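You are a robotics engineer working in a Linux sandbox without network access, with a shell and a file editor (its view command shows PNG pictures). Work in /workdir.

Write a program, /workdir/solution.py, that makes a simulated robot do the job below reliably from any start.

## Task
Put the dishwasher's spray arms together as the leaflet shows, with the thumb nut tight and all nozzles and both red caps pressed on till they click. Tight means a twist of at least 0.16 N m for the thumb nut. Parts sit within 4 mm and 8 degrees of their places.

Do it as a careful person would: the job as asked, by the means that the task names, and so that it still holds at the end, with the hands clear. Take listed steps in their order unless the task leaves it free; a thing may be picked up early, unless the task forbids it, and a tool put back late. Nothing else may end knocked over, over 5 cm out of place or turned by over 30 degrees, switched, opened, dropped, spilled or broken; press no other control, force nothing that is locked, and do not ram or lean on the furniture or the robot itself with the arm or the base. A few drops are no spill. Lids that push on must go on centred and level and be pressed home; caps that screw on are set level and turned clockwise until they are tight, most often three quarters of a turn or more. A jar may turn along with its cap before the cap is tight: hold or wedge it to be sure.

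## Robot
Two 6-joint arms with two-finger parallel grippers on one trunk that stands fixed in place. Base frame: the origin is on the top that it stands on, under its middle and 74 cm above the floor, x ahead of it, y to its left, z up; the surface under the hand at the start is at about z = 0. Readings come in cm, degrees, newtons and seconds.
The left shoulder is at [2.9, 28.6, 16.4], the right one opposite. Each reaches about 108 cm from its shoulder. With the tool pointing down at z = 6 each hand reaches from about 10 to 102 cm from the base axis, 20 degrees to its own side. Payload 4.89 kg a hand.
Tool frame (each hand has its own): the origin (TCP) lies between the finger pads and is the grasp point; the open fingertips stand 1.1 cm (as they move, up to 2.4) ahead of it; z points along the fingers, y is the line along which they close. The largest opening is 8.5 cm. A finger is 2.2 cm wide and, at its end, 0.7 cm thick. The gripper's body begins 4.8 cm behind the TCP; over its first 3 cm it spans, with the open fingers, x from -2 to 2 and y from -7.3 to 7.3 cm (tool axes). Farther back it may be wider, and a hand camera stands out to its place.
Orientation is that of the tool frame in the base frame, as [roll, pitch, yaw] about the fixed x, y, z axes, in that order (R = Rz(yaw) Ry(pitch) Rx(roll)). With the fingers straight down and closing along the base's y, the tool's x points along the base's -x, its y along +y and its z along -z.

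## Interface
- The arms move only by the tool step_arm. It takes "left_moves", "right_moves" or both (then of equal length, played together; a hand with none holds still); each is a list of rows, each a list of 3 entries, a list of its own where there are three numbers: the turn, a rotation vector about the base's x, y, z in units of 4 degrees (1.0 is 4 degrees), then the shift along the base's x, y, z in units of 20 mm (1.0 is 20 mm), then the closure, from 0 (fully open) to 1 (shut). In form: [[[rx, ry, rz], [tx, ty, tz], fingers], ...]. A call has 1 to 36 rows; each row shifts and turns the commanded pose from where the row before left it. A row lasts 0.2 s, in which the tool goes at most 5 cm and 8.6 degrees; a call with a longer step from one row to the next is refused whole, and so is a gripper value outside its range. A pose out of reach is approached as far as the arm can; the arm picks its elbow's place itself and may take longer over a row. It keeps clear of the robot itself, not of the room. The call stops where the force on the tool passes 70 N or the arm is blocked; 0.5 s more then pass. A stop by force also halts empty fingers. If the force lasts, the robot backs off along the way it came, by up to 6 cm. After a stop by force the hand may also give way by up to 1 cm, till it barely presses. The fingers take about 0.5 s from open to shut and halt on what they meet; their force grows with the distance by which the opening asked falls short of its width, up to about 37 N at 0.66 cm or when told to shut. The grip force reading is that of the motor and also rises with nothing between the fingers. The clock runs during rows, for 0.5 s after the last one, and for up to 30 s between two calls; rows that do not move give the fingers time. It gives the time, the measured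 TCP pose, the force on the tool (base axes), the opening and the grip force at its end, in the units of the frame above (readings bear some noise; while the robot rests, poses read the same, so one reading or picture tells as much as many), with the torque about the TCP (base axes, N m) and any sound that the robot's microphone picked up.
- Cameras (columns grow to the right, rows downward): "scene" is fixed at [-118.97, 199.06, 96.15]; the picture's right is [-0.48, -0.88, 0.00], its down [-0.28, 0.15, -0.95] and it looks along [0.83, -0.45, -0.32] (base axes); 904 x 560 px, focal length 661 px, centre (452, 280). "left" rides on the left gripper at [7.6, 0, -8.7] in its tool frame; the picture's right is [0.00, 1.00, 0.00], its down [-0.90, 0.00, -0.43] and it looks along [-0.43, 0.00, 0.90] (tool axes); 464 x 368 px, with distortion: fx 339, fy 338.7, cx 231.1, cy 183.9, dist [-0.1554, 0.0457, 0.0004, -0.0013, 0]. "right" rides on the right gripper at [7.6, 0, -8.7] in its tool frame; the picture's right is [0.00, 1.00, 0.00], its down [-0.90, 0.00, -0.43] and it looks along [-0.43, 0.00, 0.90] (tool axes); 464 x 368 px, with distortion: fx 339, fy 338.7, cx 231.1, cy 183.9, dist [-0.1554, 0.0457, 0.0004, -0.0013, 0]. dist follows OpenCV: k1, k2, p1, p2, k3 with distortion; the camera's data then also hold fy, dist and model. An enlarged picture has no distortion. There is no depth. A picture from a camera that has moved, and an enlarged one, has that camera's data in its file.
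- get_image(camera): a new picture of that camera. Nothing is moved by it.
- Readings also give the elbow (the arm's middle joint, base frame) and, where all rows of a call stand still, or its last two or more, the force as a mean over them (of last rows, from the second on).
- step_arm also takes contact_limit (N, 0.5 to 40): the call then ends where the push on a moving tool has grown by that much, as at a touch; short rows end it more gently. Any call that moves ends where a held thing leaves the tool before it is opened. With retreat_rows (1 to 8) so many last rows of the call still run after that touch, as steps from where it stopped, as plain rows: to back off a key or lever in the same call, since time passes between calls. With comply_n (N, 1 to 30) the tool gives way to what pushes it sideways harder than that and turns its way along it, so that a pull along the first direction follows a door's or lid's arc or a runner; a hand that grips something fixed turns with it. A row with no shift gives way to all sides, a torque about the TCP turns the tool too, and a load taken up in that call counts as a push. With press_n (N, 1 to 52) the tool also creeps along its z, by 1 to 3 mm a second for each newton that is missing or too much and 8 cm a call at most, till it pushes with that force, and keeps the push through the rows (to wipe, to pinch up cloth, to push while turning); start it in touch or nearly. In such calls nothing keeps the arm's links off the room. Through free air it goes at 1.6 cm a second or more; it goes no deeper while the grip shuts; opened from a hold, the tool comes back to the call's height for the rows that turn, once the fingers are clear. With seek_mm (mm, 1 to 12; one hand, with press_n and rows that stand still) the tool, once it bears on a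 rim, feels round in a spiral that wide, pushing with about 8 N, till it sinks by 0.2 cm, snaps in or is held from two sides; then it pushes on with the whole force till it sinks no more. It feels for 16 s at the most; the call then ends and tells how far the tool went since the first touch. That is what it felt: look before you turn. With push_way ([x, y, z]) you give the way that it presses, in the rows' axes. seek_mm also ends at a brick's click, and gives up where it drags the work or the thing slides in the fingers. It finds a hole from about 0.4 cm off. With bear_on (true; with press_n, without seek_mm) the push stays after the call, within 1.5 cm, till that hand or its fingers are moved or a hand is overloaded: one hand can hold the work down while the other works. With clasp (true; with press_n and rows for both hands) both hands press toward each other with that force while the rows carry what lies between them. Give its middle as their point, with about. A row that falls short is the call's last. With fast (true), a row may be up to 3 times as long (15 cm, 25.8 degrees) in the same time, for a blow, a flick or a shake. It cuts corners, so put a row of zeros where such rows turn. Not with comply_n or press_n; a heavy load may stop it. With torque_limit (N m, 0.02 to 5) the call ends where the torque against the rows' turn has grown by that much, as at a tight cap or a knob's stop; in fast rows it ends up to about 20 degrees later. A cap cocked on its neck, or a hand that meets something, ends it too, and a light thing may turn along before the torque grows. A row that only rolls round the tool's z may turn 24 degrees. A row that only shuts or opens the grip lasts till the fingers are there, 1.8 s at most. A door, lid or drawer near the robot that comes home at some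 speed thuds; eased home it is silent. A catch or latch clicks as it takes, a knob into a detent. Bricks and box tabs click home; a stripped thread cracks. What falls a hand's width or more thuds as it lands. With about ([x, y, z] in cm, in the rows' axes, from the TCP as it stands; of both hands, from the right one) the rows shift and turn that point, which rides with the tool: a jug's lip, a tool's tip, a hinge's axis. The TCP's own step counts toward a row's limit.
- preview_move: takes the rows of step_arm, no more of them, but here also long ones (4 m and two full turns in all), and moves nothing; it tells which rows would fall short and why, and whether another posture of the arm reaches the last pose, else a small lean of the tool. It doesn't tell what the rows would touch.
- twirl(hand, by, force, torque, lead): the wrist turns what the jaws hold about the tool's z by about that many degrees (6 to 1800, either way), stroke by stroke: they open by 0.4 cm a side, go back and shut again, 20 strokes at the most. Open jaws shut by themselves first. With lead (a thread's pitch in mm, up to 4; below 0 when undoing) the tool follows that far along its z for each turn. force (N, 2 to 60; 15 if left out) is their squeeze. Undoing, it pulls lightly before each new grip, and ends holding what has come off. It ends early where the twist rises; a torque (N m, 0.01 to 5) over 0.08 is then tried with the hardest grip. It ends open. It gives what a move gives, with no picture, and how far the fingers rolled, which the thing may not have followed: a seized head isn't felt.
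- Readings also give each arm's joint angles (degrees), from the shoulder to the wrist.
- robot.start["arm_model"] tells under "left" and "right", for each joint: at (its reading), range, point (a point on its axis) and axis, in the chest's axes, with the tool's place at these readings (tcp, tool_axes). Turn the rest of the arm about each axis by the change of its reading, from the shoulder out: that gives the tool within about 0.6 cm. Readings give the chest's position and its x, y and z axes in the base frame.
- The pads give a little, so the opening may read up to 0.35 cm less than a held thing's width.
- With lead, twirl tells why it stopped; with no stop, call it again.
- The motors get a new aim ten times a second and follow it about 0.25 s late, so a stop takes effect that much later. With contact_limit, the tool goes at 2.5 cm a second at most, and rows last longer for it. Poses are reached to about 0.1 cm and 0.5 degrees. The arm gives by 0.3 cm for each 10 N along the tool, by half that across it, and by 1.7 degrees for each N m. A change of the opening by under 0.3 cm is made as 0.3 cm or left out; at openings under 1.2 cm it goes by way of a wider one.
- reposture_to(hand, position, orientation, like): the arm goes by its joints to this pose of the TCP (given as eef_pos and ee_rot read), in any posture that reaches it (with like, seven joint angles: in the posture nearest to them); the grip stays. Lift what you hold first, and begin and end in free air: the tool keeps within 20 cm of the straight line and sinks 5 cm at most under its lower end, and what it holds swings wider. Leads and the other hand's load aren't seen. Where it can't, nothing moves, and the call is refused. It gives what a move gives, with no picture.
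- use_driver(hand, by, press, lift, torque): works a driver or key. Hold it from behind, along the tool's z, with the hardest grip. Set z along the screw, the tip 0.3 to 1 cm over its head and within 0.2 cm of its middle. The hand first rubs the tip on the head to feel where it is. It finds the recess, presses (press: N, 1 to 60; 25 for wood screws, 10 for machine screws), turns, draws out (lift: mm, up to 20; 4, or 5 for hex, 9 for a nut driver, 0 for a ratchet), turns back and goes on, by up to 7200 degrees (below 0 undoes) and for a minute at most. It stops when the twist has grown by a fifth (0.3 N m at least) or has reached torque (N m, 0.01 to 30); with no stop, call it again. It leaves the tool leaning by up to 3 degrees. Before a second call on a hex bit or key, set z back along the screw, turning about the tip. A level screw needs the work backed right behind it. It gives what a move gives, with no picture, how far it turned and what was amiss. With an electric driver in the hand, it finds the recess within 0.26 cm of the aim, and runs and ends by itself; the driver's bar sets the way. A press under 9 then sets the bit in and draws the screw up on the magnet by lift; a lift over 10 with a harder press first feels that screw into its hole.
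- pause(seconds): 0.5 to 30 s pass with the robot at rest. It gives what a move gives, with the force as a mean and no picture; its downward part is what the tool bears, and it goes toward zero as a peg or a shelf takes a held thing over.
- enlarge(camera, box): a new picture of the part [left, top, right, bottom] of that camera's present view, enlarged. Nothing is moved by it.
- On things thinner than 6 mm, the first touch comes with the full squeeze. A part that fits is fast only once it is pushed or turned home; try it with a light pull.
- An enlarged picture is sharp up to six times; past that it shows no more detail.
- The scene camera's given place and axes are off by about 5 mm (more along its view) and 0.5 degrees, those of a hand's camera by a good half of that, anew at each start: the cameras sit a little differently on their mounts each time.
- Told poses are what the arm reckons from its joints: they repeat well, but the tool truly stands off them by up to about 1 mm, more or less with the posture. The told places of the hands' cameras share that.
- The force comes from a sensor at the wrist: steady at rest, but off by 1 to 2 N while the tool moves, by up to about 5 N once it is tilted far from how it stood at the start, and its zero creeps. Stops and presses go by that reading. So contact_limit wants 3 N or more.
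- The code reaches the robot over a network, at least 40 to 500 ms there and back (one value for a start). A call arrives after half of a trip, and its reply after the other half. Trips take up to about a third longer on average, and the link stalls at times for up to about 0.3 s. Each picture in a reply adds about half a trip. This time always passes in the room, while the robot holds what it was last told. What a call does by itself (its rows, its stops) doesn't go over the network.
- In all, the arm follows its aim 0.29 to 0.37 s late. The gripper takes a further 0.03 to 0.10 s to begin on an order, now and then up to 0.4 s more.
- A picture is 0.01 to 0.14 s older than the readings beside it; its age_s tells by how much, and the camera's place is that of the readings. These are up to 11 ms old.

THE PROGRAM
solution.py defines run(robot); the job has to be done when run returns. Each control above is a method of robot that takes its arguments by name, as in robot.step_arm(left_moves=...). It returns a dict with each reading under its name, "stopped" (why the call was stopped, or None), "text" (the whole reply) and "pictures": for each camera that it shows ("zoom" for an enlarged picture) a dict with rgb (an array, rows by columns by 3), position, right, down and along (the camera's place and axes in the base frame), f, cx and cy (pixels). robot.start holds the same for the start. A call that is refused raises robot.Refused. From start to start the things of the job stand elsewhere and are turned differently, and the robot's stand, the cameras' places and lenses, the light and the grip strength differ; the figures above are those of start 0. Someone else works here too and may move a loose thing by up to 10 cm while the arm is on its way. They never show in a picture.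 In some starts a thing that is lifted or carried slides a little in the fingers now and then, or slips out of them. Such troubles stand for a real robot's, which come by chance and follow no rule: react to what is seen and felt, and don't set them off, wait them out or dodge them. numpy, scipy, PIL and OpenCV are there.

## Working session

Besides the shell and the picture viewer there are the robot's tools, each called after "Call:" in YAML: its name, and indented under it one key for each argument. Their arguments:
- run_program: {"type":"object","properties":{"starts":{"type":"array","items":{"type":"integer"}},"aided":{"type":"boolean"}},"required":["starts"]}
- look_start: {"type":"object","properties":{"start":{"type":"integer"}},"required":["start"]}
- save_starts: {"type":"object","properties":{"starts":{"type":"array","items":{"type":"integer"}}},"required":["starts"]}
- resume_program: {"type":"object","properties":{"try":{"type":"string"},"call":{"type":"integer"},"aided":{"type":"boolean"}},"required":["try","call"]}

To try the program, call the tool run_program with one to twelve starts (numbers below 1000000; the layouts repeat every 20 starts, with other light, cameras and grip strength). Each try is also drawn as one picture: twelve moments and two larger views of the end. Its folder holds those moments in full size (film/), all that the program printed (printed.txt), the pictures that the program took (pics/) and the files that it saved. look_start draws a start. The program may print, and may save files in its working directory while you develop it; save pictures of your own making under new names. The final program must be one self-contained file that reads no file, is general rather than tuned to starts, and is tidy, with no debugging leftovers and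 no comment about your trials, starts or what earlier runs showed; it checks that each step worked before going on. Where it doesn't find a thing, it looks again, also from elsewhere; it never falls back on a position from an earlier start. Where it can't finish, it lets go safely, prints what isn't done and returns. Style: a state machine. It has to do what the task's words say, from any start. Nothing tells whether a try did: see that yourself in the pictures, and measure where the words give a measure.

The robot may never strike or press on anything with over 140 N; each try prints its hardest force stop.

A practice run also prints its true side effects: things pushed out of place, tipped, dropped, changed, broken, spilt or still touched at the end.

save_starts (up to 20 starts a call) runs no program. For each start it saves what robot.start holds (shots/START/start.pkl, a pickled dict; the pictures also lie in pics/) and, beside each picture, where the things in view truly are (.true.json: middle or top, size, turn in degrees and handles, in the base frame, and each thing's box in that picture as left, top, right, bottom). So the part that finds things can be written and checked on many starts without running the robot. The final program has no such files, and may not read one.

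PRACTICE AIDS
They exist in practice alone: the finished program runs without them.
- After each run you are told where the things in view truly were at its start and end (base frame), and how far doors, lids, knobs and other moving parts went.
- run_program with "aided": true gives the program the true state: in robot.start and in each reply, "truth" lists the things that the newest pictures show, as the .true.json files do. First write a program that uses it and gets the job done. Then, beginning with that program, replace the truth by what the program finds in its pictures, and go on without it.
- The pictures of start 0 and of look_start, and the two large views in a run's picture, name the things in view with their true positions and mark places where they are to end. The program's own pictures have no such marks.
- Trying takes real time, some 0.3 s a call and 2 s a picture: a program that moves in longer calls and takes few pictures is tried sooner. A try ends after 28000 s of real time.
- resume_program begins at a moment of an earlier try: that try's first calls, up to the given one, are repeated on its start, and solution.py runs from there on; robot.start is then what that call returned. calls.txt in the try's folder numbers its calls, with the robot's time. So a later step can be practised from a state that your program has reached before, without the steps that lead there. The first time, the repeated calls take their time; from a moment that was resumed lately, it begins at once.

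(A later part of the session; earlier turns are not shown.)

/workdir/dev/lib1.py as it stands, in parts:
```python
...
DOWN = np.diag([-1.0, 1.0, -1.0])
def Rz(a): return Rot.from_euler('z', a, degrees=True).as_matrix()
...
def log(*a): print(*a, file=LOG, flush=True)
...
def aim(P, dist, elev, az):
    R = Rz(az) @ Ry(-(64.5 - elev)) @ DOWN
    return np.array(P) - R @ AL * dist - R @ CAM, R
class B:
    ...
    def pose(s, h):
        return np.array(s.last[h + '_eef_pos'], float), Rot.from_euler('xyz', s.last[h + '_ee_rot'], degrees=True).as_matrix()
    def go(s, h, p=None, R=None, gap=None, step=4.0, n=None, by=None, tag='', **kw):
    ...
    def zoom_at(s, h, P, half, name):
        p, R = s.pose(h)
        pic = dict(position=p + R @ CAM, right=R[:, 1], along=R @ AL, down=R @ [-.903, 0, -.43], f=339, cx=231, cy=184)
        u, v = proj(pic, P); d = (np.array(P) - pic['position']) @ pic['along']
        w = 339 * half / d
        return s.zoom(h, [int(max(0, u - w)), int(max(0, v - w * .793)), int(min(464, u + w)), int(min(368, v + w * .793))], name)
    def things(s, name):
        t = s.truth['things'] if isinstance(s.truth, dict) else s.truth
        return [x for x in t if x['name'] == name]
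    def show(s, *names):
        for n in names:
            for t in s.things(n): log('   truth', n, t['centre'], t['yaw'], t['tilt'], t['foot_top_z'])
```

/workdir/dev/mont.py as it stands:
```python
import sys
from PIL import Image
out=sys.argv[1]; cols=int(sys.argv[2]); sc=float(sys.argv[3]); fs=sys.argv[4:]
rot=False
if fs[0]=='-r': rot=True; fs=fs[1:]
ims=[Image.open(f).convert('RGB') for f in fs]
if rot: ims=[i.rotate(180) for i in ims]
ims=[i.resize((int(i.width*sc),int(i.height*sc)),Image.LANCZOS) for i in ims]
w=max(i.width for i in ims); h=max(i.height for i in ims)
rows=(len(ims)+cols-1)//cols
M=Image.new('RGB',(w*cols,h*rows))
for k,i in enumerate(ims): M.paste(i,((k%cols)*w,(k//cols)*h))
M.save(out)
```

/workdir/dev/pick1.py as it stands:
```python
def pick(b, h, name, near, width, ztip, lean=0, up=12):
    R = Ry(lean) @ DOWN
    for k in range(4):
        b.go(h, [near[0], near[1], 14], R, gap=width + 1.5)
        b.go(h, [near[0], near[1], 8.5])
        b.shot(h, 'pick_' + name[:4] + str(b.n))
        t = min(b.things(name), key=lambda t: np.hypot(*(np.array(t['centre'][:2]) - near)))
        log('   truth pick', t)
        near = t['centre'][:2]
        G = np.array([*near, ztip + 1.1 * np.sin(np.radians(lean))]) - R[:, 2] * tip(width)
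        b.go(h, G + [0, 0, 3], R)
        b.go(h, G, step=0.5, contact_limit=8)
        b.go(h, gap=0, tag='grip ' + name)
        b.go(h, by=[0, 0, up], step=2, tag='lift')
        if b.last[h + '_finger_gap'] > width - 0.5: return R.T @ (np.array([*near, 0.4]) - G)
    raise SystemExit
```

```bash
cd /workdir; D=$(ls -d runs/* | tail -1); echo $D; grep -E "PREV|truth|lift|over|contact_limit': (4)|press|name|reach|^    " $D/log.txt | grep -v -E "truth pick|spindle foot .26.9, 2.7, 4.6. -152.0 0|wash arm .26.9, 2.8, 5.3. 44.0 0" | sed "s/ T \[[^]]*\]//; s/, 'push_way': .0, 0, -1.//" | cut -c1-300; tail -2 $D/calls.txt
```

```text
runs/011_start0
lift l 287.3 [26.9, 35.99, 15.23] [-179.9, -18.2, -180.0] F [-0.5, 0.2, -0.5] g 2.08 36.3 
over l 289.4 [36.11, 11.73, 12.94] [-179.7, -18.2, -136.1] F [-0.6, -0.5, -0.5] g 2.08 36.3 
     [([35.6, 11.2, 10.9], 0)]
{'contact_limit': 4} l 296.9 [36.19, 11.78, 8.24] [-179.9, -18.1, -136.1] F [-0.8, -0.8, 0.2] g 2.08 36.9 
   truth wash arm [26.9, 2.8, 5.4] 44.0 3 [3.4, 7.3]
     [([35.7, 11.3, 6.2], 0)]
{'press_n': 5} l 298.9 [36.25, 11.74, 7.83] [-179.9, -18.2, -136.1] F [-0.3, -1.0, 3.3] g 2.08 36.8 
   truth wash arm [26.9, 2.8, 5.4] 44.0 4 [3.0, 7.8]
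     [([35.8, 11.3, 5.8], 0)]
{'press_n': 8} l 300.8 [36.27, 11.74, 7.75] [-179.8, -18.3, -136.1] F [-1.3, -1.1, 8.1] g 2.08 37.0 
   truth wash arm [26.9, 2.8, 5.4] 44.0 5 [2.9, 7.8]
     [([35.8, 11.2, 5.7], 0)]
{'press_n': 12} l 302.8 [36.23, 11.8, 7.66] [-179.7, -18.4, -136.2] F [0.2, 0.0, 9.5] g 2.08 36.6 ['heard: snap']
   truth spindle foot [26.9, 2.8, 4.6] -152.0 0 [0.0, 9.1]
   truth wash arm [26.9, 2.8, 5.4] 44.0 5 [2.9, 7.9]
     [([35.7, 11.3, 5.5], 5)]
   truth wash arm [26.9, 2.7, 5.3] 44.0 0 [4.0, 6.7]
     [([35.7, 11.2, 6.5], 0)]
lift r 318.1 [39.4, -34.04, 15.1] [179.8, 0.0, 180.0] F [0.0, 0.6, -0.8] g 1.47 36.9 
over r 320.6 [35.61, -6.19, 14.5] [179.9, 0.2, 134.0] F [0.0, -0.2, -0.4] g 1.47 36.3 
   truth wash arm [26.9, 2.7, 5.3] 44.0 0 [4.0, 6.7]
     [([35.6, -6.2, 12.7], 0)]
{'contact_limit': 4} r 327.7 [35.74, -6.24, 10.2] [179.9, 0.2, 134.1] F [0.1, 0.5, 1.4] g 1.47 37.0 ['stopped in row 32 (right hand): touch']
   truth wash arm [26.9, 2.7, 5.3] 44.0 2 [3.9, 6.8]
     [([35.7, -6.2, 8.4], 0)]
{'press_n': 5} r 329.7 [35.73, -6.22, 10.06] [179.9, 0.4, 134.1] F [1.8, -1.4, 4.3] g 1.47 36.8 
   truth wash arm [26.9, 2.7, 5.4] 44.0 3 [3.9, 6.8]
     [([35.7, -6.2, 8.3], 0)]
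{'press_n': 8} r 331.7 [35.72, -6.26, 10.04] [179.8, 0.4, 134.0] F [1.1, -0.2, 7.4] g 1.47 36.4 
   truth wash arm [26.9, 2.7, 5.4] 44.0 4 [3.9, 6.9]
     [([35.7, -6.2, 8.2], 0)]
{'press_n': 12} r 333.7 [35.79, -6.22, 9.97] [179.9, 0.4, 134.1] F [1.1, -1.5, 12.6] g 1.47 36.6 
   truth wash arm [26.9, 2.7, 5.4] 44.0 4 [3.8, 7.0]
     [([35.8, -6.2, 8.1], 0)]
{'press_n': 16} r 335.6 [35.88, -6.26, 9.83] [179.9, 0.5, 134.2] F [2.0, -2.3, 16.3] g 1.47 36.5 
   truth spindle foot [26.9, 2.7, 4.6] -152.0 1 [0.0, 9.3]
   truth wash arm [26.9, 2.7, 5.4] 44.0 5 [3.9, 7.0]
     [([35.8, -6.2, 8.0], 1)]
{'press_n': 20} r 337.6 [35.92, -6.31, 9.7] [179.7, 0.5, 134.0] F [4.1, -3.6, 18.1] g 1.47 37.0 
   truth spindle foot [27.0, 2.6, 4.7] -152.0 2 [0.0, 9.5]
   truth wash arm [27.0, 2.6, 5.5] 44.0 5 [3.9, 7.1]
     [([35.9, -6.3, 7.9], 1)]
{'press_n': 25} r 339.6 [36.03, -6.35, 9.32] [179.6, 0.8, 134.0] F [6.1, -5.2, 19.6] g 1.47 36.5 
   truth spindle foot [27.0, 2.5, 4.9] -152.0 4 [-0.1, 10.0]
   truth wash arm [27.1, 2.4, 5.7] 45.0 8 [4.2, 7.3]
     [([36.0, -6.3, 7.6], 8)]
   truth spindle foot [26.8, 2.7, 4.6] -151.0 0 [0.0, 9.1]
   truth wash arm [26.7, 2.7, 5.3] 46.0 0 [4.0, 6.7]
     [([35.6, -6.0, 8.8], 15)]
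122 343.9 s enlarge
123 346.4 s step_arm
```

```bash
cd /workdir
cat dev/lib1.py dev/pick1.py > solution.py; cat >> solution.py <<'EOF'
def run(robot):
    b = B(robot)
    F = np.array([26.88, 2.78])
    b.go('right', by=[0, 0, 8])
    b.go('right', [40, -35, 25], DOWN)
    u = np.array([np.cos(np.radians(44.3)), np.sin(np.radians(44.3))]); v = np.array([u[1], -u[0]])
    H = F - 10.65 * v
    b.go('left', [*H, 15], Rz(-45.7) @ DOWN, gap=3.5)
    b.go('left', [*H, 5.7 + 2.45], step=0.5, contact_limit=6)
    b.go('left', gap=0, tag='over hold')
    h, name, w = 'right', 'rinse nozzle', 1.5
    zt = 8.3
    for near, r, yaw, err, mode in [([39.4, -34], 12.5, -46, 0, 'step'), ([39.4, -41.5], 8.8, -46, 0.15, 'step'), ([33.2, -34], 5.1, 0, 0.25, 'seek')]:
        S = F + r * v + err * u
        off = pick(b, h, name, near, w, 0.65, 0)
        R = Rz(yaw) @ DOWN
        P = np.array([*S, zt]) - R @ off
        b.go(h, P + [0, 0, 3.5], R, tag='over')
        if b.last[h + '_finger_gap'] < 1: continue
        def look(tag):
            b.zoom_at(h, [*S, zt + 0.5], 3, tag + '%d' % r); b.show('spindle foot', 'rinse arm'); log('    ', [(t['centre'], t['tilt']) for t in b.things(name) if t['centre'][2] > 3])
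        look('over')
        b.go(h, P + [0, 0, 0.2], step=1)
        if mode == 'step':
            for k in range(12):
                b.go(h, by=[0, 0, -0.2], tag='press'); log('      L', b.last['left_wrist_force'], b.last['left_eef_pos'])
                if k in (3, 6): look('s%d' % k)
                if 'snap' in b.last['text'] or b.last[h + '_wrist_force'][2] > 35: break
        else:
            b.go(h, n=3, press_n=25, seek_mm=4)
        look('on')
        b.go(h, gap=w + 1.0)
        b.go(h, by=[0, 0, 5], step=1.5)
        look('end')
EOF
```

```text
(no output)
```

Call:
resume_program:
  try: "runs/008_start0"
  call: 73
  aided: true

```text
start 0: the program ran to its end; ended at 369 s after 76 calls; force stops 0; side effects: arms rinse is still touched; picture: runs/012_start0/film.png
truly, at the start (base frame, cm): filter screen middle [44.1, 40.4, 1.1], turned -89.0 degrees; bearing ring middle [33.1, 42.6, 0.9], turned -89.0 degrees; wash arm middle [37.4, 28.2, 1.7], turned 1.0 degrees; rinse arm middle [37.5, -26.5, 1.7], turned -90.0 degrees; thumb nut middle [47.5, -38.0, 1.2], turned 0.0 degrees; flushing cap middle [26.1, 43.0, 1.1], turned 1.0 degrees; flushing cap middle [26.2, 36.0, 1.1], turned 1.0 degrees; wash arm leaflet middle [64.5, 0.0, 13.3], turned -90.0 degrees; right wash arm tray middle [37.5, -34.5, 0.7], turned -90.0 degrees; left wash arm tray middle [37.2, 35.7, 0.7], turned -89.0 degrees
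truly, at the end (base frame, cm): spindle foot middle [26.9, 2.8, 4.6], turned -152.0 degrees; filter screen middle [26.9, 2.7, 1.9], turned -92.0 degrees; wash arm middle [26.9, 2.8, 5.3], turned 44.0 degrees; rinse arm middle [26.8, 2.8, 7.1], turned -136.0 degrees; thumb nut middle [26.9, 2.8, 8.3], turned 6.0 degrees; rinse nozzle middle [30.4, -0.8, 8.8], turned 0.0 degrees; rinse nozzle middle [35.6, -6.2, 8.5], turned -46.0 degrees; rinse nozzle middle [33.0, -3.5, 8.6], turned -46.0 degrees; flushing cap middle [26.1, 43.0, 1.1], turned 1.0 degrees; flushing cap middle [26.2, 36.0, 1.1], turned 1.0 degrees; left wash arm tray middle [37.2, 35.7, 0.7], turned -89.0 degrees; wash arm leaflet middle [64.5, 0.0, 13.3], turned -90.0 degrees; right wash arm tray middle [37.5, -34.5, 0.7], turned -90.0 degrees; left sauce pump tray middle [29.7, -14.1, -23.9], turned -90.0 degrees
```

```bash
cd /workdir; D=$(ls -d runs/* | tail -1); echo $D; grep -E "PREV|truth|lift|over|contact_limit': (4)|press|name|reach|^    " $D/log.txt | grep -v -E "truth pick|spindle foot .26.9, 2.7, 4.6. -152.0 0" | sed "s/ T \[[^]]*\]//; s/, 'push_way': .0, 0, -1.//" | cut -c1-300; tail -2 $D/calls.txt
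```

```text
runs/012_start0
over hold l 285.7 [19.44, 10.43, 8.19] [179.8, -0.1, 134.4] F [0.0, 0.5, 0.8] g 1.52 36.9 
lift r 294.2 [39.41, -34.06, 15.18] [179.8, 0.0, 180.0] F [0.0, 0.9, -0.6] g 1.47 36.5 
over r 296.6 [35.63, -6.17, 14.62] [180.0, 0.3, 134.1] F [0.1, 0.6, -0.4] g 1.47 37.1 
   truth rinse arm [26.9, 2.9, 7.1] -136.0 0 [5.8, 8.3]
     [([35.6, -6.1, 12.7], 0)]
press r 299.2 [35.7, -6.16, 11.09] [180.0, 0.3, 134.1] F [-0.1, 0.7, 0.9] g 1.47 37.0 
      L [0.0, 0.6, 1.0] [19.44, 10.43, 8.2]
press r 300.1 [35.72, -6.19, 11.02] [179.9, 0.3, 134.1] F [0.0, 0.3, 3.3] g 1.47 36.9 
      L [0.2, 0.5, 1.9] [19.45, 10.43, 8.23]
press r 301.0 [35.74, -6.18, 10.89] [179.9, 0.3, 134.1] F [-0.1, 0.1, 5.2] g 1.47 36.5 
      L [0.5, -0.1, 2.5] [19.46, 10.43, 8.24]
press r 301.9 [35.75, -6.21, 10.78] [179.8, 0.2, 134.1] F [0.0, 0.7, 7.0] g 1.47 37.3 
      L [0.9, -0.1, 4.3] [19.47, 10.43, 8.29]
   truth rinse arm [26.9, 2.8, 7.0] -136.0 1 [5.6, 8.5]
     [([35.7, -6.2, 8.9], 0)]
press r 303.1 [35.77, -6.18, 10.66] [179.9, 0.3, 134.1] F [-0.3, -0.3, 9.7] g 1.47 37.0 
      L [0.2, -0.4, 6.5] [19.46, 10.38, 8.37]
press r 304.0 [35.79, -6.2, 10.55] [179.8, 0.4, 134.1] F [0.5, -1.8, 12.2] g 1.47 37.3 
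      L [-0.1, -0.1, 8.4] [19.48, 10.38, 8.46]
press r 304.9 [35.8, -6.23, 10.44] [179.7, 0.4, 134.1] F [0.9, -1.0, 13.8] g 1.47 36.5 
      L [-0.2, 0.3, 11.0] [19.5, 10.4, 8.54]
   truth rinse arm [27.0, 2.8, 7.1] -135.0 2 [5.3, 8.8]
     [([35.8, -6.2, 8.5], 0)]
press r 306.1 [35.85, -6.22, 10.32] [179.7, 0.5, 134.1] F [0.7, -1.0, 16.5] g 1.47 36.6 
      L [-0.4, -0.1, 13.4] [19.49, 10.35, 8.66]
press r 307.0 [35.84, -6.25, 10.22] [179.7, 0.5, 134.1] F [0.5, -1.2, 18.4] g 1.47 37.0 
      L [-0.6, -0.4, 15.0] [19.53, 10.34, 8.73]
press r 307.9 [35.86, -6.26, 10.09] [179.6, 0.7, 134.1] F [2.4, -2.5, 21.4] g 1.47 36.2 
      L [-0.9, -0.1, 18.2] [19.52, 10.32, 8.85]
press r 308.8 [35.87, -6.26, 10.02] [179.6, 0.7, 134.1] F [2.1, -2.6, 23.8] g 1.47 36.9 
      L [-1.5, 0.6, 20.0] [19.54, 10.3, 8.92]
press r 309.7 [35.86, -6.24, 9.78] [179.6, 0.6, 134.1] F [2.4, -2.4, 22.5] g 1.47 36.8 
      L [-1.3, 0.4, 20.0] [19.54, 10.31, 8.93]
   truth spindle foot [26.9, 2.8, 4.6] -152.0 0 [0.0, 9.1]
   truth rinse arm [27.0, 2.8, 7.1] -135.0 4 [4.8, 9.4]
     [([35.9, -6.2, 7.9], 3)]
   truth spindle foot [26.9, 2.8, 4.6] -152.0 0 [0.0, 9.1]
   truth rinse arm [26.9, 2.8, 7.1] -135.0 1 [5.6, 8.6]
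     [([35.7, -6.1, 8.6], 4)]
lift r 323.9 [39.44, -41.54, 15.14] [179.8, -0.1, 179.7] F [0.0, 0.3, -0.8] g 1.47 37.0 
over r 326.6 [33.09, -3.44, 14.57] [180.0, 0.3, 134.0] F [-0.1, 0.3, -0.4] g 1.47 37.2 
   truth spindle foot [26.9, 2.8, 4.6] -152.0 0 [0.0, 9.1]
   truth rinse arm [26.9, 2.8, 7.1] -136.0 1 [5.6, 8.5]
     [([33.1, -3.4, 12.7], 0)]
press r 329.3 [33.14, -3.45, 11.0] [180.0, 0.1, 133.8] F [0.2, 0.5, -0.3] g 1.47 37.3 
      L [0.1, -0.2, 2.1] [19.44, 10.41, 8.23]
press r 330.2 [33.17, -3.47, 10.9] [180.0, 0.1, 133.8] F [-0.4, 0.1, 1.7] g 1.47 36.7 
      L [0.3, 0.0, 2.5] [19.45, 10.41, 8.24]
press r 331.1 [33.16, -3.47, 10.8] [179.9, 0.1, 133.8] F [-0.1, 0.4, 4.1] g 1.47 36.9 
      L [0.2, -0.1, 3.5] [19.45, 10.4, 8.27]
press r 332.0 [33.19, -3.43, 10.7] [179.9, 0.1, 133.8] F [-0.4, 0.1, 6.9] g 1.47 36.8 
      L [0.5, -0.3, 4.7] [19.46, 10.4, 8.3]
   truth spindle foot [26.9, 2.8, 4.6] -152.0 0 [0.0, 9.1]
   truth rinse arm [26.9, 2.8, 7.1] -135.0 1 [5.5, 8.6]
     [([35.8, -6.1, 8.5], 4), ([33.1, -3.4, 8.8], 0)]
press r 333.2 [33.21, -3.47, 10.65] [179.8, 0.1, 133.8] F [-0.6, 0.6, 10.7] g 1.47 36.7 
      L [1.1, -0.5, 5.3] [19.5, 10.41, 8.34]
press r 334.1 [33.23, -3.47, 10.61] [179.8, 0.1, 133.8] F [-1.1, 0.5, 14.6] g 1.47 36.3 
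      L [1.1, -0.7, 7.2] [19.51, 10.39, 8.39]
press r 335.0 [33.25, -3.46, 10.55] [180.0, 0.2, 133.8] F [-1.7, -1.8, 17.3] g 1.47 37.1 
      L [-0.4, -1.1, 8.6] [19.47, 10.35, 8.43]
   truth spindle foot [26.9, 2.8, 4.6] -152.0 0 [0.0, 9.1]
   truth rinse arm [27.0, 2.8, 7.1] -135.0 2 [5.3, 8.8]
     [([35.8, -6.1, 8.3], 3), ([33.2, -3.4, 8.7], 0)]
press r 336.2 [33.28, -3.49, 10.46] [179.8, 0.1, 133.8] F [-2.0, -1.2, 21.0] g 1.47 37.1 
      L [-0.2, -1.0, 10.9] [19.5, 10.34, 8.55]
press r 337.1 [33.3, -3.47, 10.41] [179.9, 0.3, 133.8] F [-1.7, -4.2, 24.3] g 1.47 37.0 
      L [-1.0, -1.5, 12.6] [19.49, 10.32, 8.61]
press r 338.0 [33.3, -3.49, 10.33] [179.7, 0.3, 133.8] F [-1.3, -3.3, 26.6] g 1.47 37.1 
      L [-1.1, -1.2, 14.6] [19.49, 10.32, 8.67]
press r 338.9 [33.3, -3.53, 10.09] [179.7, 0.3, 133.8] F [-2.2, -4.4, 26.8] g 1.47 37.0 
      L [-1.7, -1.0, 15.1] [19.48, 10.31, 8.69]
press r 339.8 [33.29, -3.51, 10.04] [179.7, 0.3, 133.8] F [-3.4, -4.3, 29.5] g 1.47 36.5 
      L [-2.1, -1.5, 16.2] [19.47, 10.3, 8.73]
   truth spindle foot [26.9, 2.8, 4.6] -152.0 0 [0.0, 9.1]
   truth rinse arm [27.0, 2.8, 7.1] -135.0 4 [4.9, 9.3]
     [([35.9, -6.1, 8.0], 1), ([33.3, -3.4, 8.2], 1)]
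   truth spindle foot [26.9, 2.8, 4.6] -152.0 0 [0.0, 9.1]
   truth rinse arm [26.9, 2.8, 7.1] -135.0 1 [5.5, 8.6]
     [([35.8, -6.1, 8.5], 3), ([33.1, -3.4, 8.6], 2)]
lift r 353.8 [33.2, -34.07, 15.11] [179.8, 0.2, 179.9] F [0.1, 0.6, -1.3] g 1.47 37.0 
over r 356.5 [30.64, -0.77, 14.43] [179.8, 0.2, 179.9] F [-0.3, 0.3, -0.4] g 1.47 37.2 
   truth spindle foot [26.9, 2.8, 4.6] -152.0 0 [0.0, 9.1]
   truth rinse arm [26.9, 2.8, 7.1] -135.0 1 [5.5, 8.6]
     [([30.6, -0.8, 12.5], 0), ([33.1, -3.4, 8.6], 2)]
{'press_n': 25, 'seek_mm': 4} r 366.0 [30.32, -0.79, 10.63] [-179.5, 1.8, 179.8] F [-0.3, 0.1, 1.4] g 1.47 36.8 ['the right tool went since the first touch: [-0.34, -0.03, -0.23]', 'stopped in row 3 (right hand): it sank and bears again, or is held from two sides; the commanded pose is now the measu
   truth spindle foot [26.9, 2.8, 4.6] -152.0 0 [0.0, 9.1]
   truth rinse arm [26.8, 2.8, 7.1] -136.0 2 [5.4, 8.7]
     [([30.4, -0.8, 8.8], 1), ([33.0, -3.5, 8.5], 1)]
   truth spindle foot [26.9, 2.8, 4.6] -152.0 0 [0.0, 9.1]
   truth rinse arm [26.8, 2.8, 7.1] -136.0 1 [5.5, 8.7]
     [([30.4, -0.8, 8.8], 1), ([33.0, -3.5, 8.6], 1)]
148 368.9 s step_arm
149 369.0 s enlarge
```

```bash
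cd /workdir; D=runs/012_start0; python3 dev/mont.py /tmp/m.png 4 0.9 $D/{over12,s312,on12,end12,end8,over5,on5,end5}.png;
```

```text
(no output)
```

View /tmp/m.png

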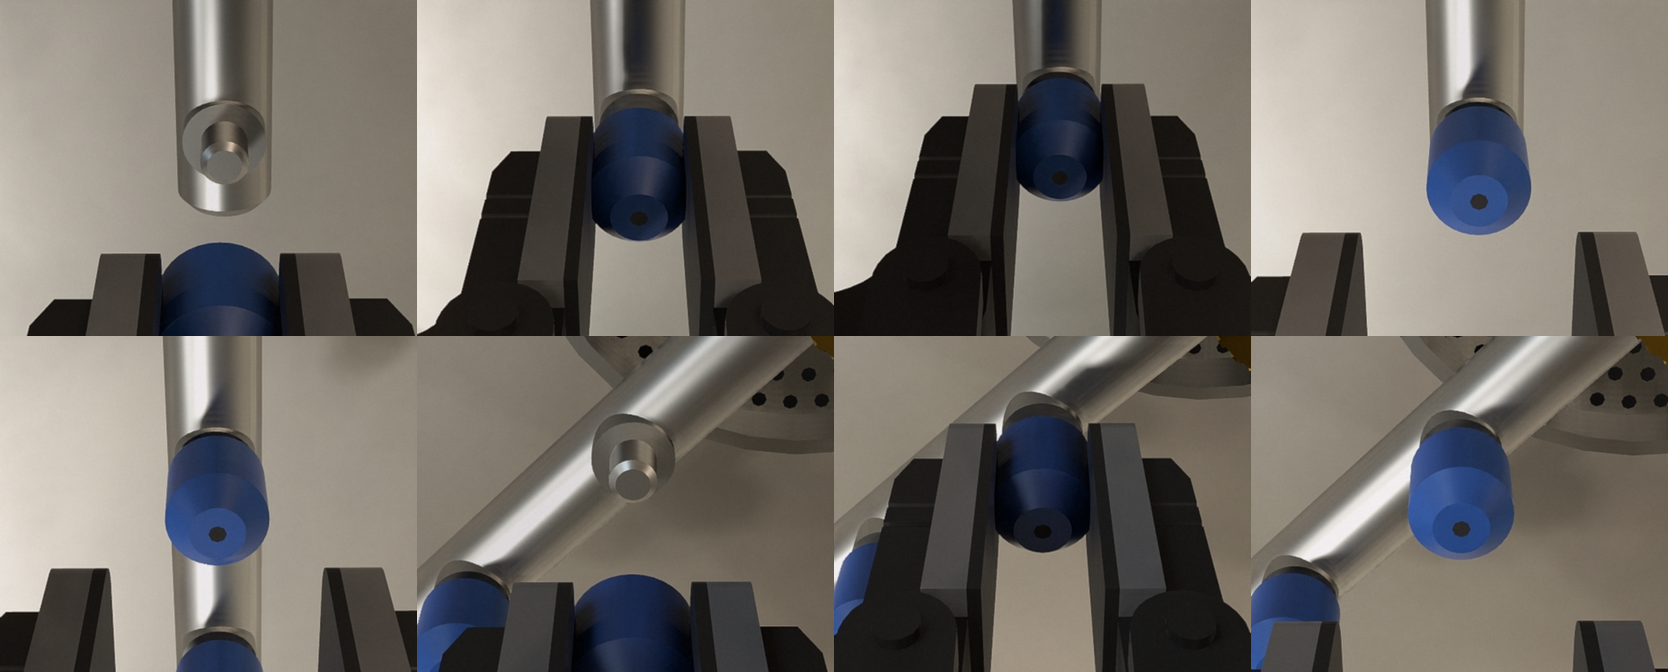

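```bash
cd /workdir; cat >> dev/pick1.py <<'EOF'
def both(b, dl, dr, n=1, tag='', **kw):
    rows = {h + '_moves': [[[0, 0, 0], [float(x) / 2 / n for x in d], b.g[h]]] * n for h, d in (('left', dl), ('right', dr))}
    b.last = b.r.step_arm(**rows, **kw)
    for h, d in (('left', dl), ('right', dr)): b.cmd[h] = (b.cmd[h][0] + d, b.cmd[h][1])
    l = b.last
    log(tag, 'R', l['right_eef_pos'], l['right_wrist_force'], 'L', l['left_eef_pos'][2], l['left_wrist_force'][2], [x for x in l['text'].split('\n') if x.startswith(('heard', 'stopped'))])
EOF
cat dev/lib1.py dev/pick1.py > solution.py; cat >> solution.py <<'EOF'
def run(robot):
    b = B(robot)
    F = np.array([26.88, 2.78])
    b.go('right', by=[0, 0, 8])
    b.go('right', [40, -35, 25], DOWN)
    u = np.array([np.cos(np.radians(44.3)), np.sin(np.radians(44.3))]); v = np.array([u[1], -u[0]])
    H = F - 10.65 * v
    b.go('left', [*H, 15], Rz(-45.7) @ DOWN, gap=3.5)
    b.go('left', [*H, 5.7 + 2.45], step=0.5, contact_limit=6)
    b.go('left', gap=0, tag='over hold')
    h, name, w = 'right', 'rinse nozzle', 1.5
    zt = 8.3
    for near, r, yaw, mode in [([39.4, -34], 12.5, -46, 'step'), ([39.4, -41.5], 8.8, -46, 'tips'), ([33.2, -34], 5.1, 0, 'comply')]:
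        S = F + r * v + [0, 0.05]
        off = pick(b, h, name, near, w, 0.65, 0)
        R = Rz(yaw) @ DOWN
        P = np.array([*S, zt]) - R @ off
        b.go(h, P + [0, 0, 3.5], R, tag='over')
        if b.last[h + '_finger_gap'] < 1: continue
        def look(tag):
            b.zoom_at(h, [*S, zt + 0.5], 3, tag + '%d' % r); b.show('rinse arm'); log('    ', [(t['centre'], t['tilt']) for t in b.things(name) if t['centre'][2] > 3])
        b.go(h, P + [0, 0, 0.1], step=1)
        k_h = (r - 1.5) / 12.15
        L0 = b.cmd['left'][0].copy()
        if mode == 'tips':
            both(b, np.array([0, 0, -0.3 * k_h]), np.array([0, 0, -0.5]), tag='press')
            look('s')
            both(b, np.array([0, 0, 0.3 * k_h]), np.array([0, 0, 0.3]), tag='press')
            b.go(h, gap=w + 1); b.go(h, by=[0, 0, 2.5]); b.go(h, gap=0)
            look('t')
            b.go(h, by=[0, 0, -2], step=0.2, contact_limit=3)
        if mode in ('step', 'tips'):
            for k in range(14):
                both(b, np.array([0, 0, -0.15 * k_h]), np.array([0, 0, -0.18]), tag='press')
                if 'heard' in b.last['text'] or b.last[h + '_wrist_force'][2] > 48: break
        else:
            for f in (8, 16, 24, 32, 40):
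                b.go(h, n=6, press_n=f, comply_n=1)
                if 'heard' in b.last['text']: break
        look('on')
        both(b, L0 - b.cmd['left'][0], np.array([0, 0, b.pose(h)[0][2] - b.cmd[h][0][2]]), n=2, tag='press off')
        if mode != 'tips': b.go(h, gap=w + 1.0)
        b.go(h, by=[0, 0, 5], step=1.5)
        look('end')
EOF
```

```text
(no output)
```

Call:
resume_program:
  try: "runs/008_start0"
  call: 73
  aided: true

```text
start 0: the program ran to its end; ended at 372 s after 77 calls; force stops 0; side effects: arms rinse is still touched; picture: runs/013_start0/film.png
truly, at the start (base frame, cm): filter screen middle [44.1, 40.4, 1.1], turned -89.0 degrees; bearing ring middle [33.1, 42.6, 0.9], turned -89.0 degrees; wash arm middle [37.4, 28.2, 1.7], turned 1.0 degrees; rinse arm middle [37.5, -26.5, 1.7], turned -90.0 degrees; thumb nut middle [47.5, -38.0, 1.2], turned 0.0 degrees; flushing cap middle [26.1, 43.0, 1.1], turned 1.0 degrees; flushing cap middle [26.2, 36.0, 1.1], turned 1.0 degrees; wash arm leaflet middle [64.5, 0.0, 13.3], turned -90.0 degrees; right wash arm tray middle [37.5, -34.5, 0.7], turned -90.0 degrees; left wash arm tray middle [37.2, 35.7, 0.7], turned -89.0 degrees
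truly, at the end (base frame, cm): spindle foot middle [26.9, 2.8, 4.6], turned -152.0 degrees; filter screen middle [26.9, 2.8, 1.9], turned -92.0 degrees; wash arm middle [26.8, 2.8, 5.3], turned 44.0 degrees; rinse arm middle [26.9, 2.8, 7.1], turned -135.0 degrees; thumb nut middle [26.9, 2.8, 8.3], turned 6.0 degrees; rinse nozzle middle [30.4, -0.7, 8.2], turned 0.0 degrees; rinse nozzle middle [35.8, -6.1, 8.0], turned -46.0 degrees; rinse nozzle middle [33.1, -3.4, 8.1], turned -46.0 degrees; flushing cap middle [26.1, 43.0, 1.1], turned 1.0 degrees; flushing cap middle [26.2, 36.0, 1.1], turned 1.0 degrees; left wash arm tray middle [37.2, 35.7, 0.7], turned -89.0 degrees; wash arm leaflet middle [64.5, 0.0, 13.3], turned -90.0 degrees; right wash arm tray middle [37.5, -34.5, 0.7], turned -90.0 degrees; left sauce pump tray middle [29.7, -14.1, -23.9], turned -90.0 degrees
```

```bash
cd /workdir; D=$(ls -d runs/* | tail -1); echo $D; grep -E "PREV|truth|lift|contact_limit': (3)|press|name|reach|^    " $D/log.txt | grep -v -E "truth pick|spindle foot .26.9, 2.7, 4.6. -152.0 0" | sed "s/ T \[[^]]*\]//; s/, 'push_way': .0, 0, -1.//" | cut -c1-200; tail -2 $D/calls.txt
```

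```text
runs/013_start0
lift r 294.2 [39.41, -34.06, 15.18] [179.8, 0.0, 180.0] F [0.0, 0.9, -0.6] g 1.47 36.5 
press R [35.72, -6.16, 11.08] [0.0, 0.6, 2.7] L 8.18 4.1 []
press R [35.74, -6.15, 11.06] [-0.2, 0.6, 4.9] L 8.15 8.6 []
press R [35.8, -6.1, 10.96] [-0.5, 0.2, 8.5] L 8.15 12.4 []
press R [35.79, -6.1, 10.95] [0.7, -1.9, 11.9] L 8.15 15.7 []
press R [35.79, -6.12, 10.94] [0.9, -0.8, 15.0] L 8.14 20.8 []
press R [35.82, -6.13, 10.91] [0.6, -1.1, 19.0] L 8.15 24.2 []
press R [35.86, -6.16, 10.75] [0.1, -2.0, 21.5] L 8.12 26.1 []
press R [35.85, -6.16, 10.72] [1.2, -2.8, 24.5] L 8.09 30.1 []
press R [35.88, -6.17, 10.61] [-0.8, -2.3, 26.1] L 7.98 30.0 []
press R [35.86, -6.16, 10.24] [1.9, -3.2, 21.3] L 7.75 25.7 ['heard: snap']
   truth rinse arm [27.0, 2.8, 7.0] -135.0 0 [5.8, 8.3]
     [([35.8, -6.1, 8.3], 1)]
press off R [35.74, -6.19, 10.28] [2.4, -1.2, -0.8] L 8.0 0.5 []
   truth rinse arm [26.9, 2.9, 7.2] -135.0 1 [5.7, 8.6]
     [([35.7, -6.1, 8.3], 0)]
lift r 321.4 [39.47, -41.48, 15.17] [179.8, -0.1, 179.8] F [-0.6, 1.1, -0.6] g 1.47 37.4 
press R [33.1, -3.45, 10.85] [-0.6, 0.1, 4.7] L 7.98 0.9 []
   truth rinse arm [26.9, 2.9, 7.1] -135.0 1 [5.6, 8.6]
     [([35.7, -6.1, 8.1], 1), ([33.0, -3.3, 8.9], 0)]
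press R [33.03, -3.5, 10.92] [-0.4, 1.5, -0.5] L 8.02 0.7 []
   truth rinse arm [26.8, 2.9, 7.1] -136.0 1 [5.6, 8.7]
     [([33.0, -3.4, 9.0], 0)]
{'contact_limit': 3} r 333.6 [33.09, -3.46, 12.11] [-180.0, 0.0, 133.9] F [-0.3, 1.0, 0.3] g 0.0 30.0 ['stopped in row 9 (right hand): touch']
press R [33.11, -3.46, 12.11] [-0.3, 0.8, 2.5] L 8.01 2.3 []
press R [33.13, -3.52, 12.01] [-0.5, 0.3, 7.2] L 8.03 5.0 []
press R [33.14, -3.53, 11.99] [-0.4, 1.1, 9.4] L 7.99 8.6 []
press R [33.22, -3.46, 11.95] [-0.9, 0.1, 13.5] L 8.05 9.1 []
press R [33.2, -3.43, 11.95] [0.1, 0.6, 17.0] L 8.03 11.1 []
press R [33.24, -3.41, 11.92] [-1.4, 0.3, 21.3] L 8.03 14.2 []
press R [33.2, -3.41, 11.93] [-0.2, 0.8, 24.1] L 8.0 17.0 []
press R [33.24, -3.38, 11.89] [-0.7, -0.4, 29.2] L 8.01 20.1 []
press R [33.2, -3.46, 11.45] [-0.4, -2.2, 24.1] L 7.87 18.6 ['heard: snap']
   truth rinse arm [26.9, 2.8, 7.0] -135.0 1 [5.6, 8.5]
     [([33.1, -3.4, 8.3], 3)]
press off R [33.07, -3.54, 11.46] [-0.1, 0.9, 0.5] L 7.99 0.3 []
   truth rinse arm [26.8, 2.8, 7.1] -135.0 1 [5.5, 8.6]
     [([35.7, -6.1, 8.1], 1), ([33.0, -3.4, 8.2], 2)]
lift r 354.5 [33.18, -34.08, 15.07] [179.9, 0.1, 179.7] F [-0.1, 0.7, -0.6] g 1.47 37.5 
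{'press_n': 8, 'comply_n': 1} r 360.6 [30.48, -0.83, 10.76] [179.8, 0.3, 179.7] F [-0.7, 0.1, 8.0] g 1.47 37.3 
{'press_n': 16, 'comply_n': 1} r 362.5 [30.5, -0.79, 10.61] [179.7, 0.3, 179.7] F [-1.1, 0.7, 14.6] g 1.47 36.8 
{'press_n': 24, 'comply_n': 1} r 364.4 [30.46, -0.74, 10.4] [179.6, 0.6, 179.7] F [0.3, -0.4, 23.3] g 1.47 36.9 
{'press_n': 32, 'comply_n': 1} r 366.3 [30.52, -0.78, 9.85] [179.4, 0.3, 179.7] F [0.5, -0.9, 29.5] g 1.47 36.8 ['heard: snap']
   truth rinse arm [26.9, 2.8, 7.1] -135.0 3 [5.2, 9.0]
     [([30.5, -0.8, 8.1], 2), ([33.2, -3.4, 8.0], 2)]
press off R [30.52, -0.78, 9.85] [0.5, -0.8, 29.8] L 8.23 6.2 []
   truth rinse arm [26.9, 2.8, 7.1] -135.0 2 [5.4, 8.8]
     [([30.4, -0.7, 8.2], 2), ([33.1, -3.4, 8.1], 2)]
149 371.6 s step_arm
150 371.7 s enlarge
```

```bash
cd /workdir
python3 - <<'EOF'
import pickle
for s in range(8):
    d=pickle.load(open('/workdir/shots/%d/start.pkl'%s,'rb')); print(s,d['left_eef_pos'],d['right_eef_pos'],d['left_finger_gap'],[round(d['pictures'][c]['f']) for c in ('left','right')],d['pictures']['left']['rgb'].shape, d['pictures']['left'].get('dist'))
EOF
cat dev/lib1.py > solution.py; cat >> solution.py <<'EOF'
def run(robot):
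    b = B(robot)
    T = {}
    def shot(h, name):
        b.go(h)
        b.shot(h, name)
        T[name] = b.truth
    for h in ('left', 'right'):
        p, R = b.cmd[h]
        if p[2] < 36: b.go(h, [p[0], p[1], 36])
    for h, s in (('left', 1), ('right', -1)):
        p, R = aim([36, 37 * s, 0], 44, 90, 0)
        b.go(h, p + [0, 0, 3], R); b.go(h, p)
        shot(h, h + '_survey')
    for h, s in (('left', 1), ('right', -1)):
        t = [t for t in b.truth['things'] + T['left_survey']['things'] if t['name'] == h + ' wash arm tray'] if isinstance(b.truth, dict) else [t for t in b.truth + T['left_survey'] if t['name'] == h + ' wash arm tray']
        c = np.array(t[0]['centre']) + [0, 3 * s, 0]
        for k, (d, e, a) in enumerate([(30, 64.5, 70), (24, 64.5, 0), (30, 64.5, -70)]):
            p, R = aim(c, d, e, a)
            b.go(h, p, R)
            shot(h, h + '_cal%d' % k)
        b.go(h, [36, 37 * s, 30], DOWN)
    h = 'right'
    p, R = aim([30, -5, 0], 44, 90, 0)
    b.go(h, p, R); shot(h, 'mid0')
    p, R = aim([30, -5, 0], 40, 64.5, 0)
    b.go(h, p, R); shot(h, 'mid1')
    F = np.array(b.things('spindle foot')[0]['centre']) * [1, 1, 0]
    for k, (d, e, a) in enumerate([(26, 64.5, 0), (26, 64.5, 60)]):
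        p, R = aim(F + [0, 0, 4], d, e, a)
        b.go(h, p, R); b.go(h); b.zoom_at(h, F + [0, 0, 3], 9, 'foot%d' % k)
    pickle.dump(T, open('truth.pkl', 'wb'))
EOF
```

```text
0 [53.38, 17.24, 35.38] [58.52, -23.65, 29.33] 8.51 [339, 339] (368, 464, 3) [-0.1554  0.0457  0.0004 -0.0013  0.    ]
1 [38.84, -1.24, 37.11] [25.64, -90.97, 35.74] 8.53 [339, 339] (368, 464, 3) [-0.1554  0.0457  0.0004 -0.0013  0.    ]
2 [55.89, 5.1, 28.54] [47.44, -43.14, 33.35] 8.53 [339, 339] (368, 464, 3) [-0.1554  0.0457  0.0004 -0.0013  0.    ]
3 [46.59, 8.93, 35.04] [30.59, -88.73, 30.14] 8.52 [339, 339] (368, 464, 3) [-0.1554  0.0457  0.0004 -0.0013  0.    ]
4 [54.21, 36.06, 36.8] [52.47, -20.03, 33.93] 8.53 [339, 339] (368, 464, 3) [-0.1554  0.0457  0.0004 -0.0013  0.    ]
5 [54.54, 13.16, 33.26] [60.72, -35.92, 32.57] 8.53 [339, 339] (368, 464, 3) [-0.1554  0.0457  0.0004 -0.0013  0.    ]
6 [57.86, 26.04, 33.43] [52.63, -19.25, 34.04] 8.52 [339, 339] (368, 464, 3) [-0.1554  0.0457  0.0004 -0.0013  0.    ]
7 [61.87, 25.4, 31.89] [50.79, -23.77, 33.68] 8.52 [339, 339] (368, 464, 3) [-0.1554  0.0457  0.0004 -0.0013  0.    ]
```

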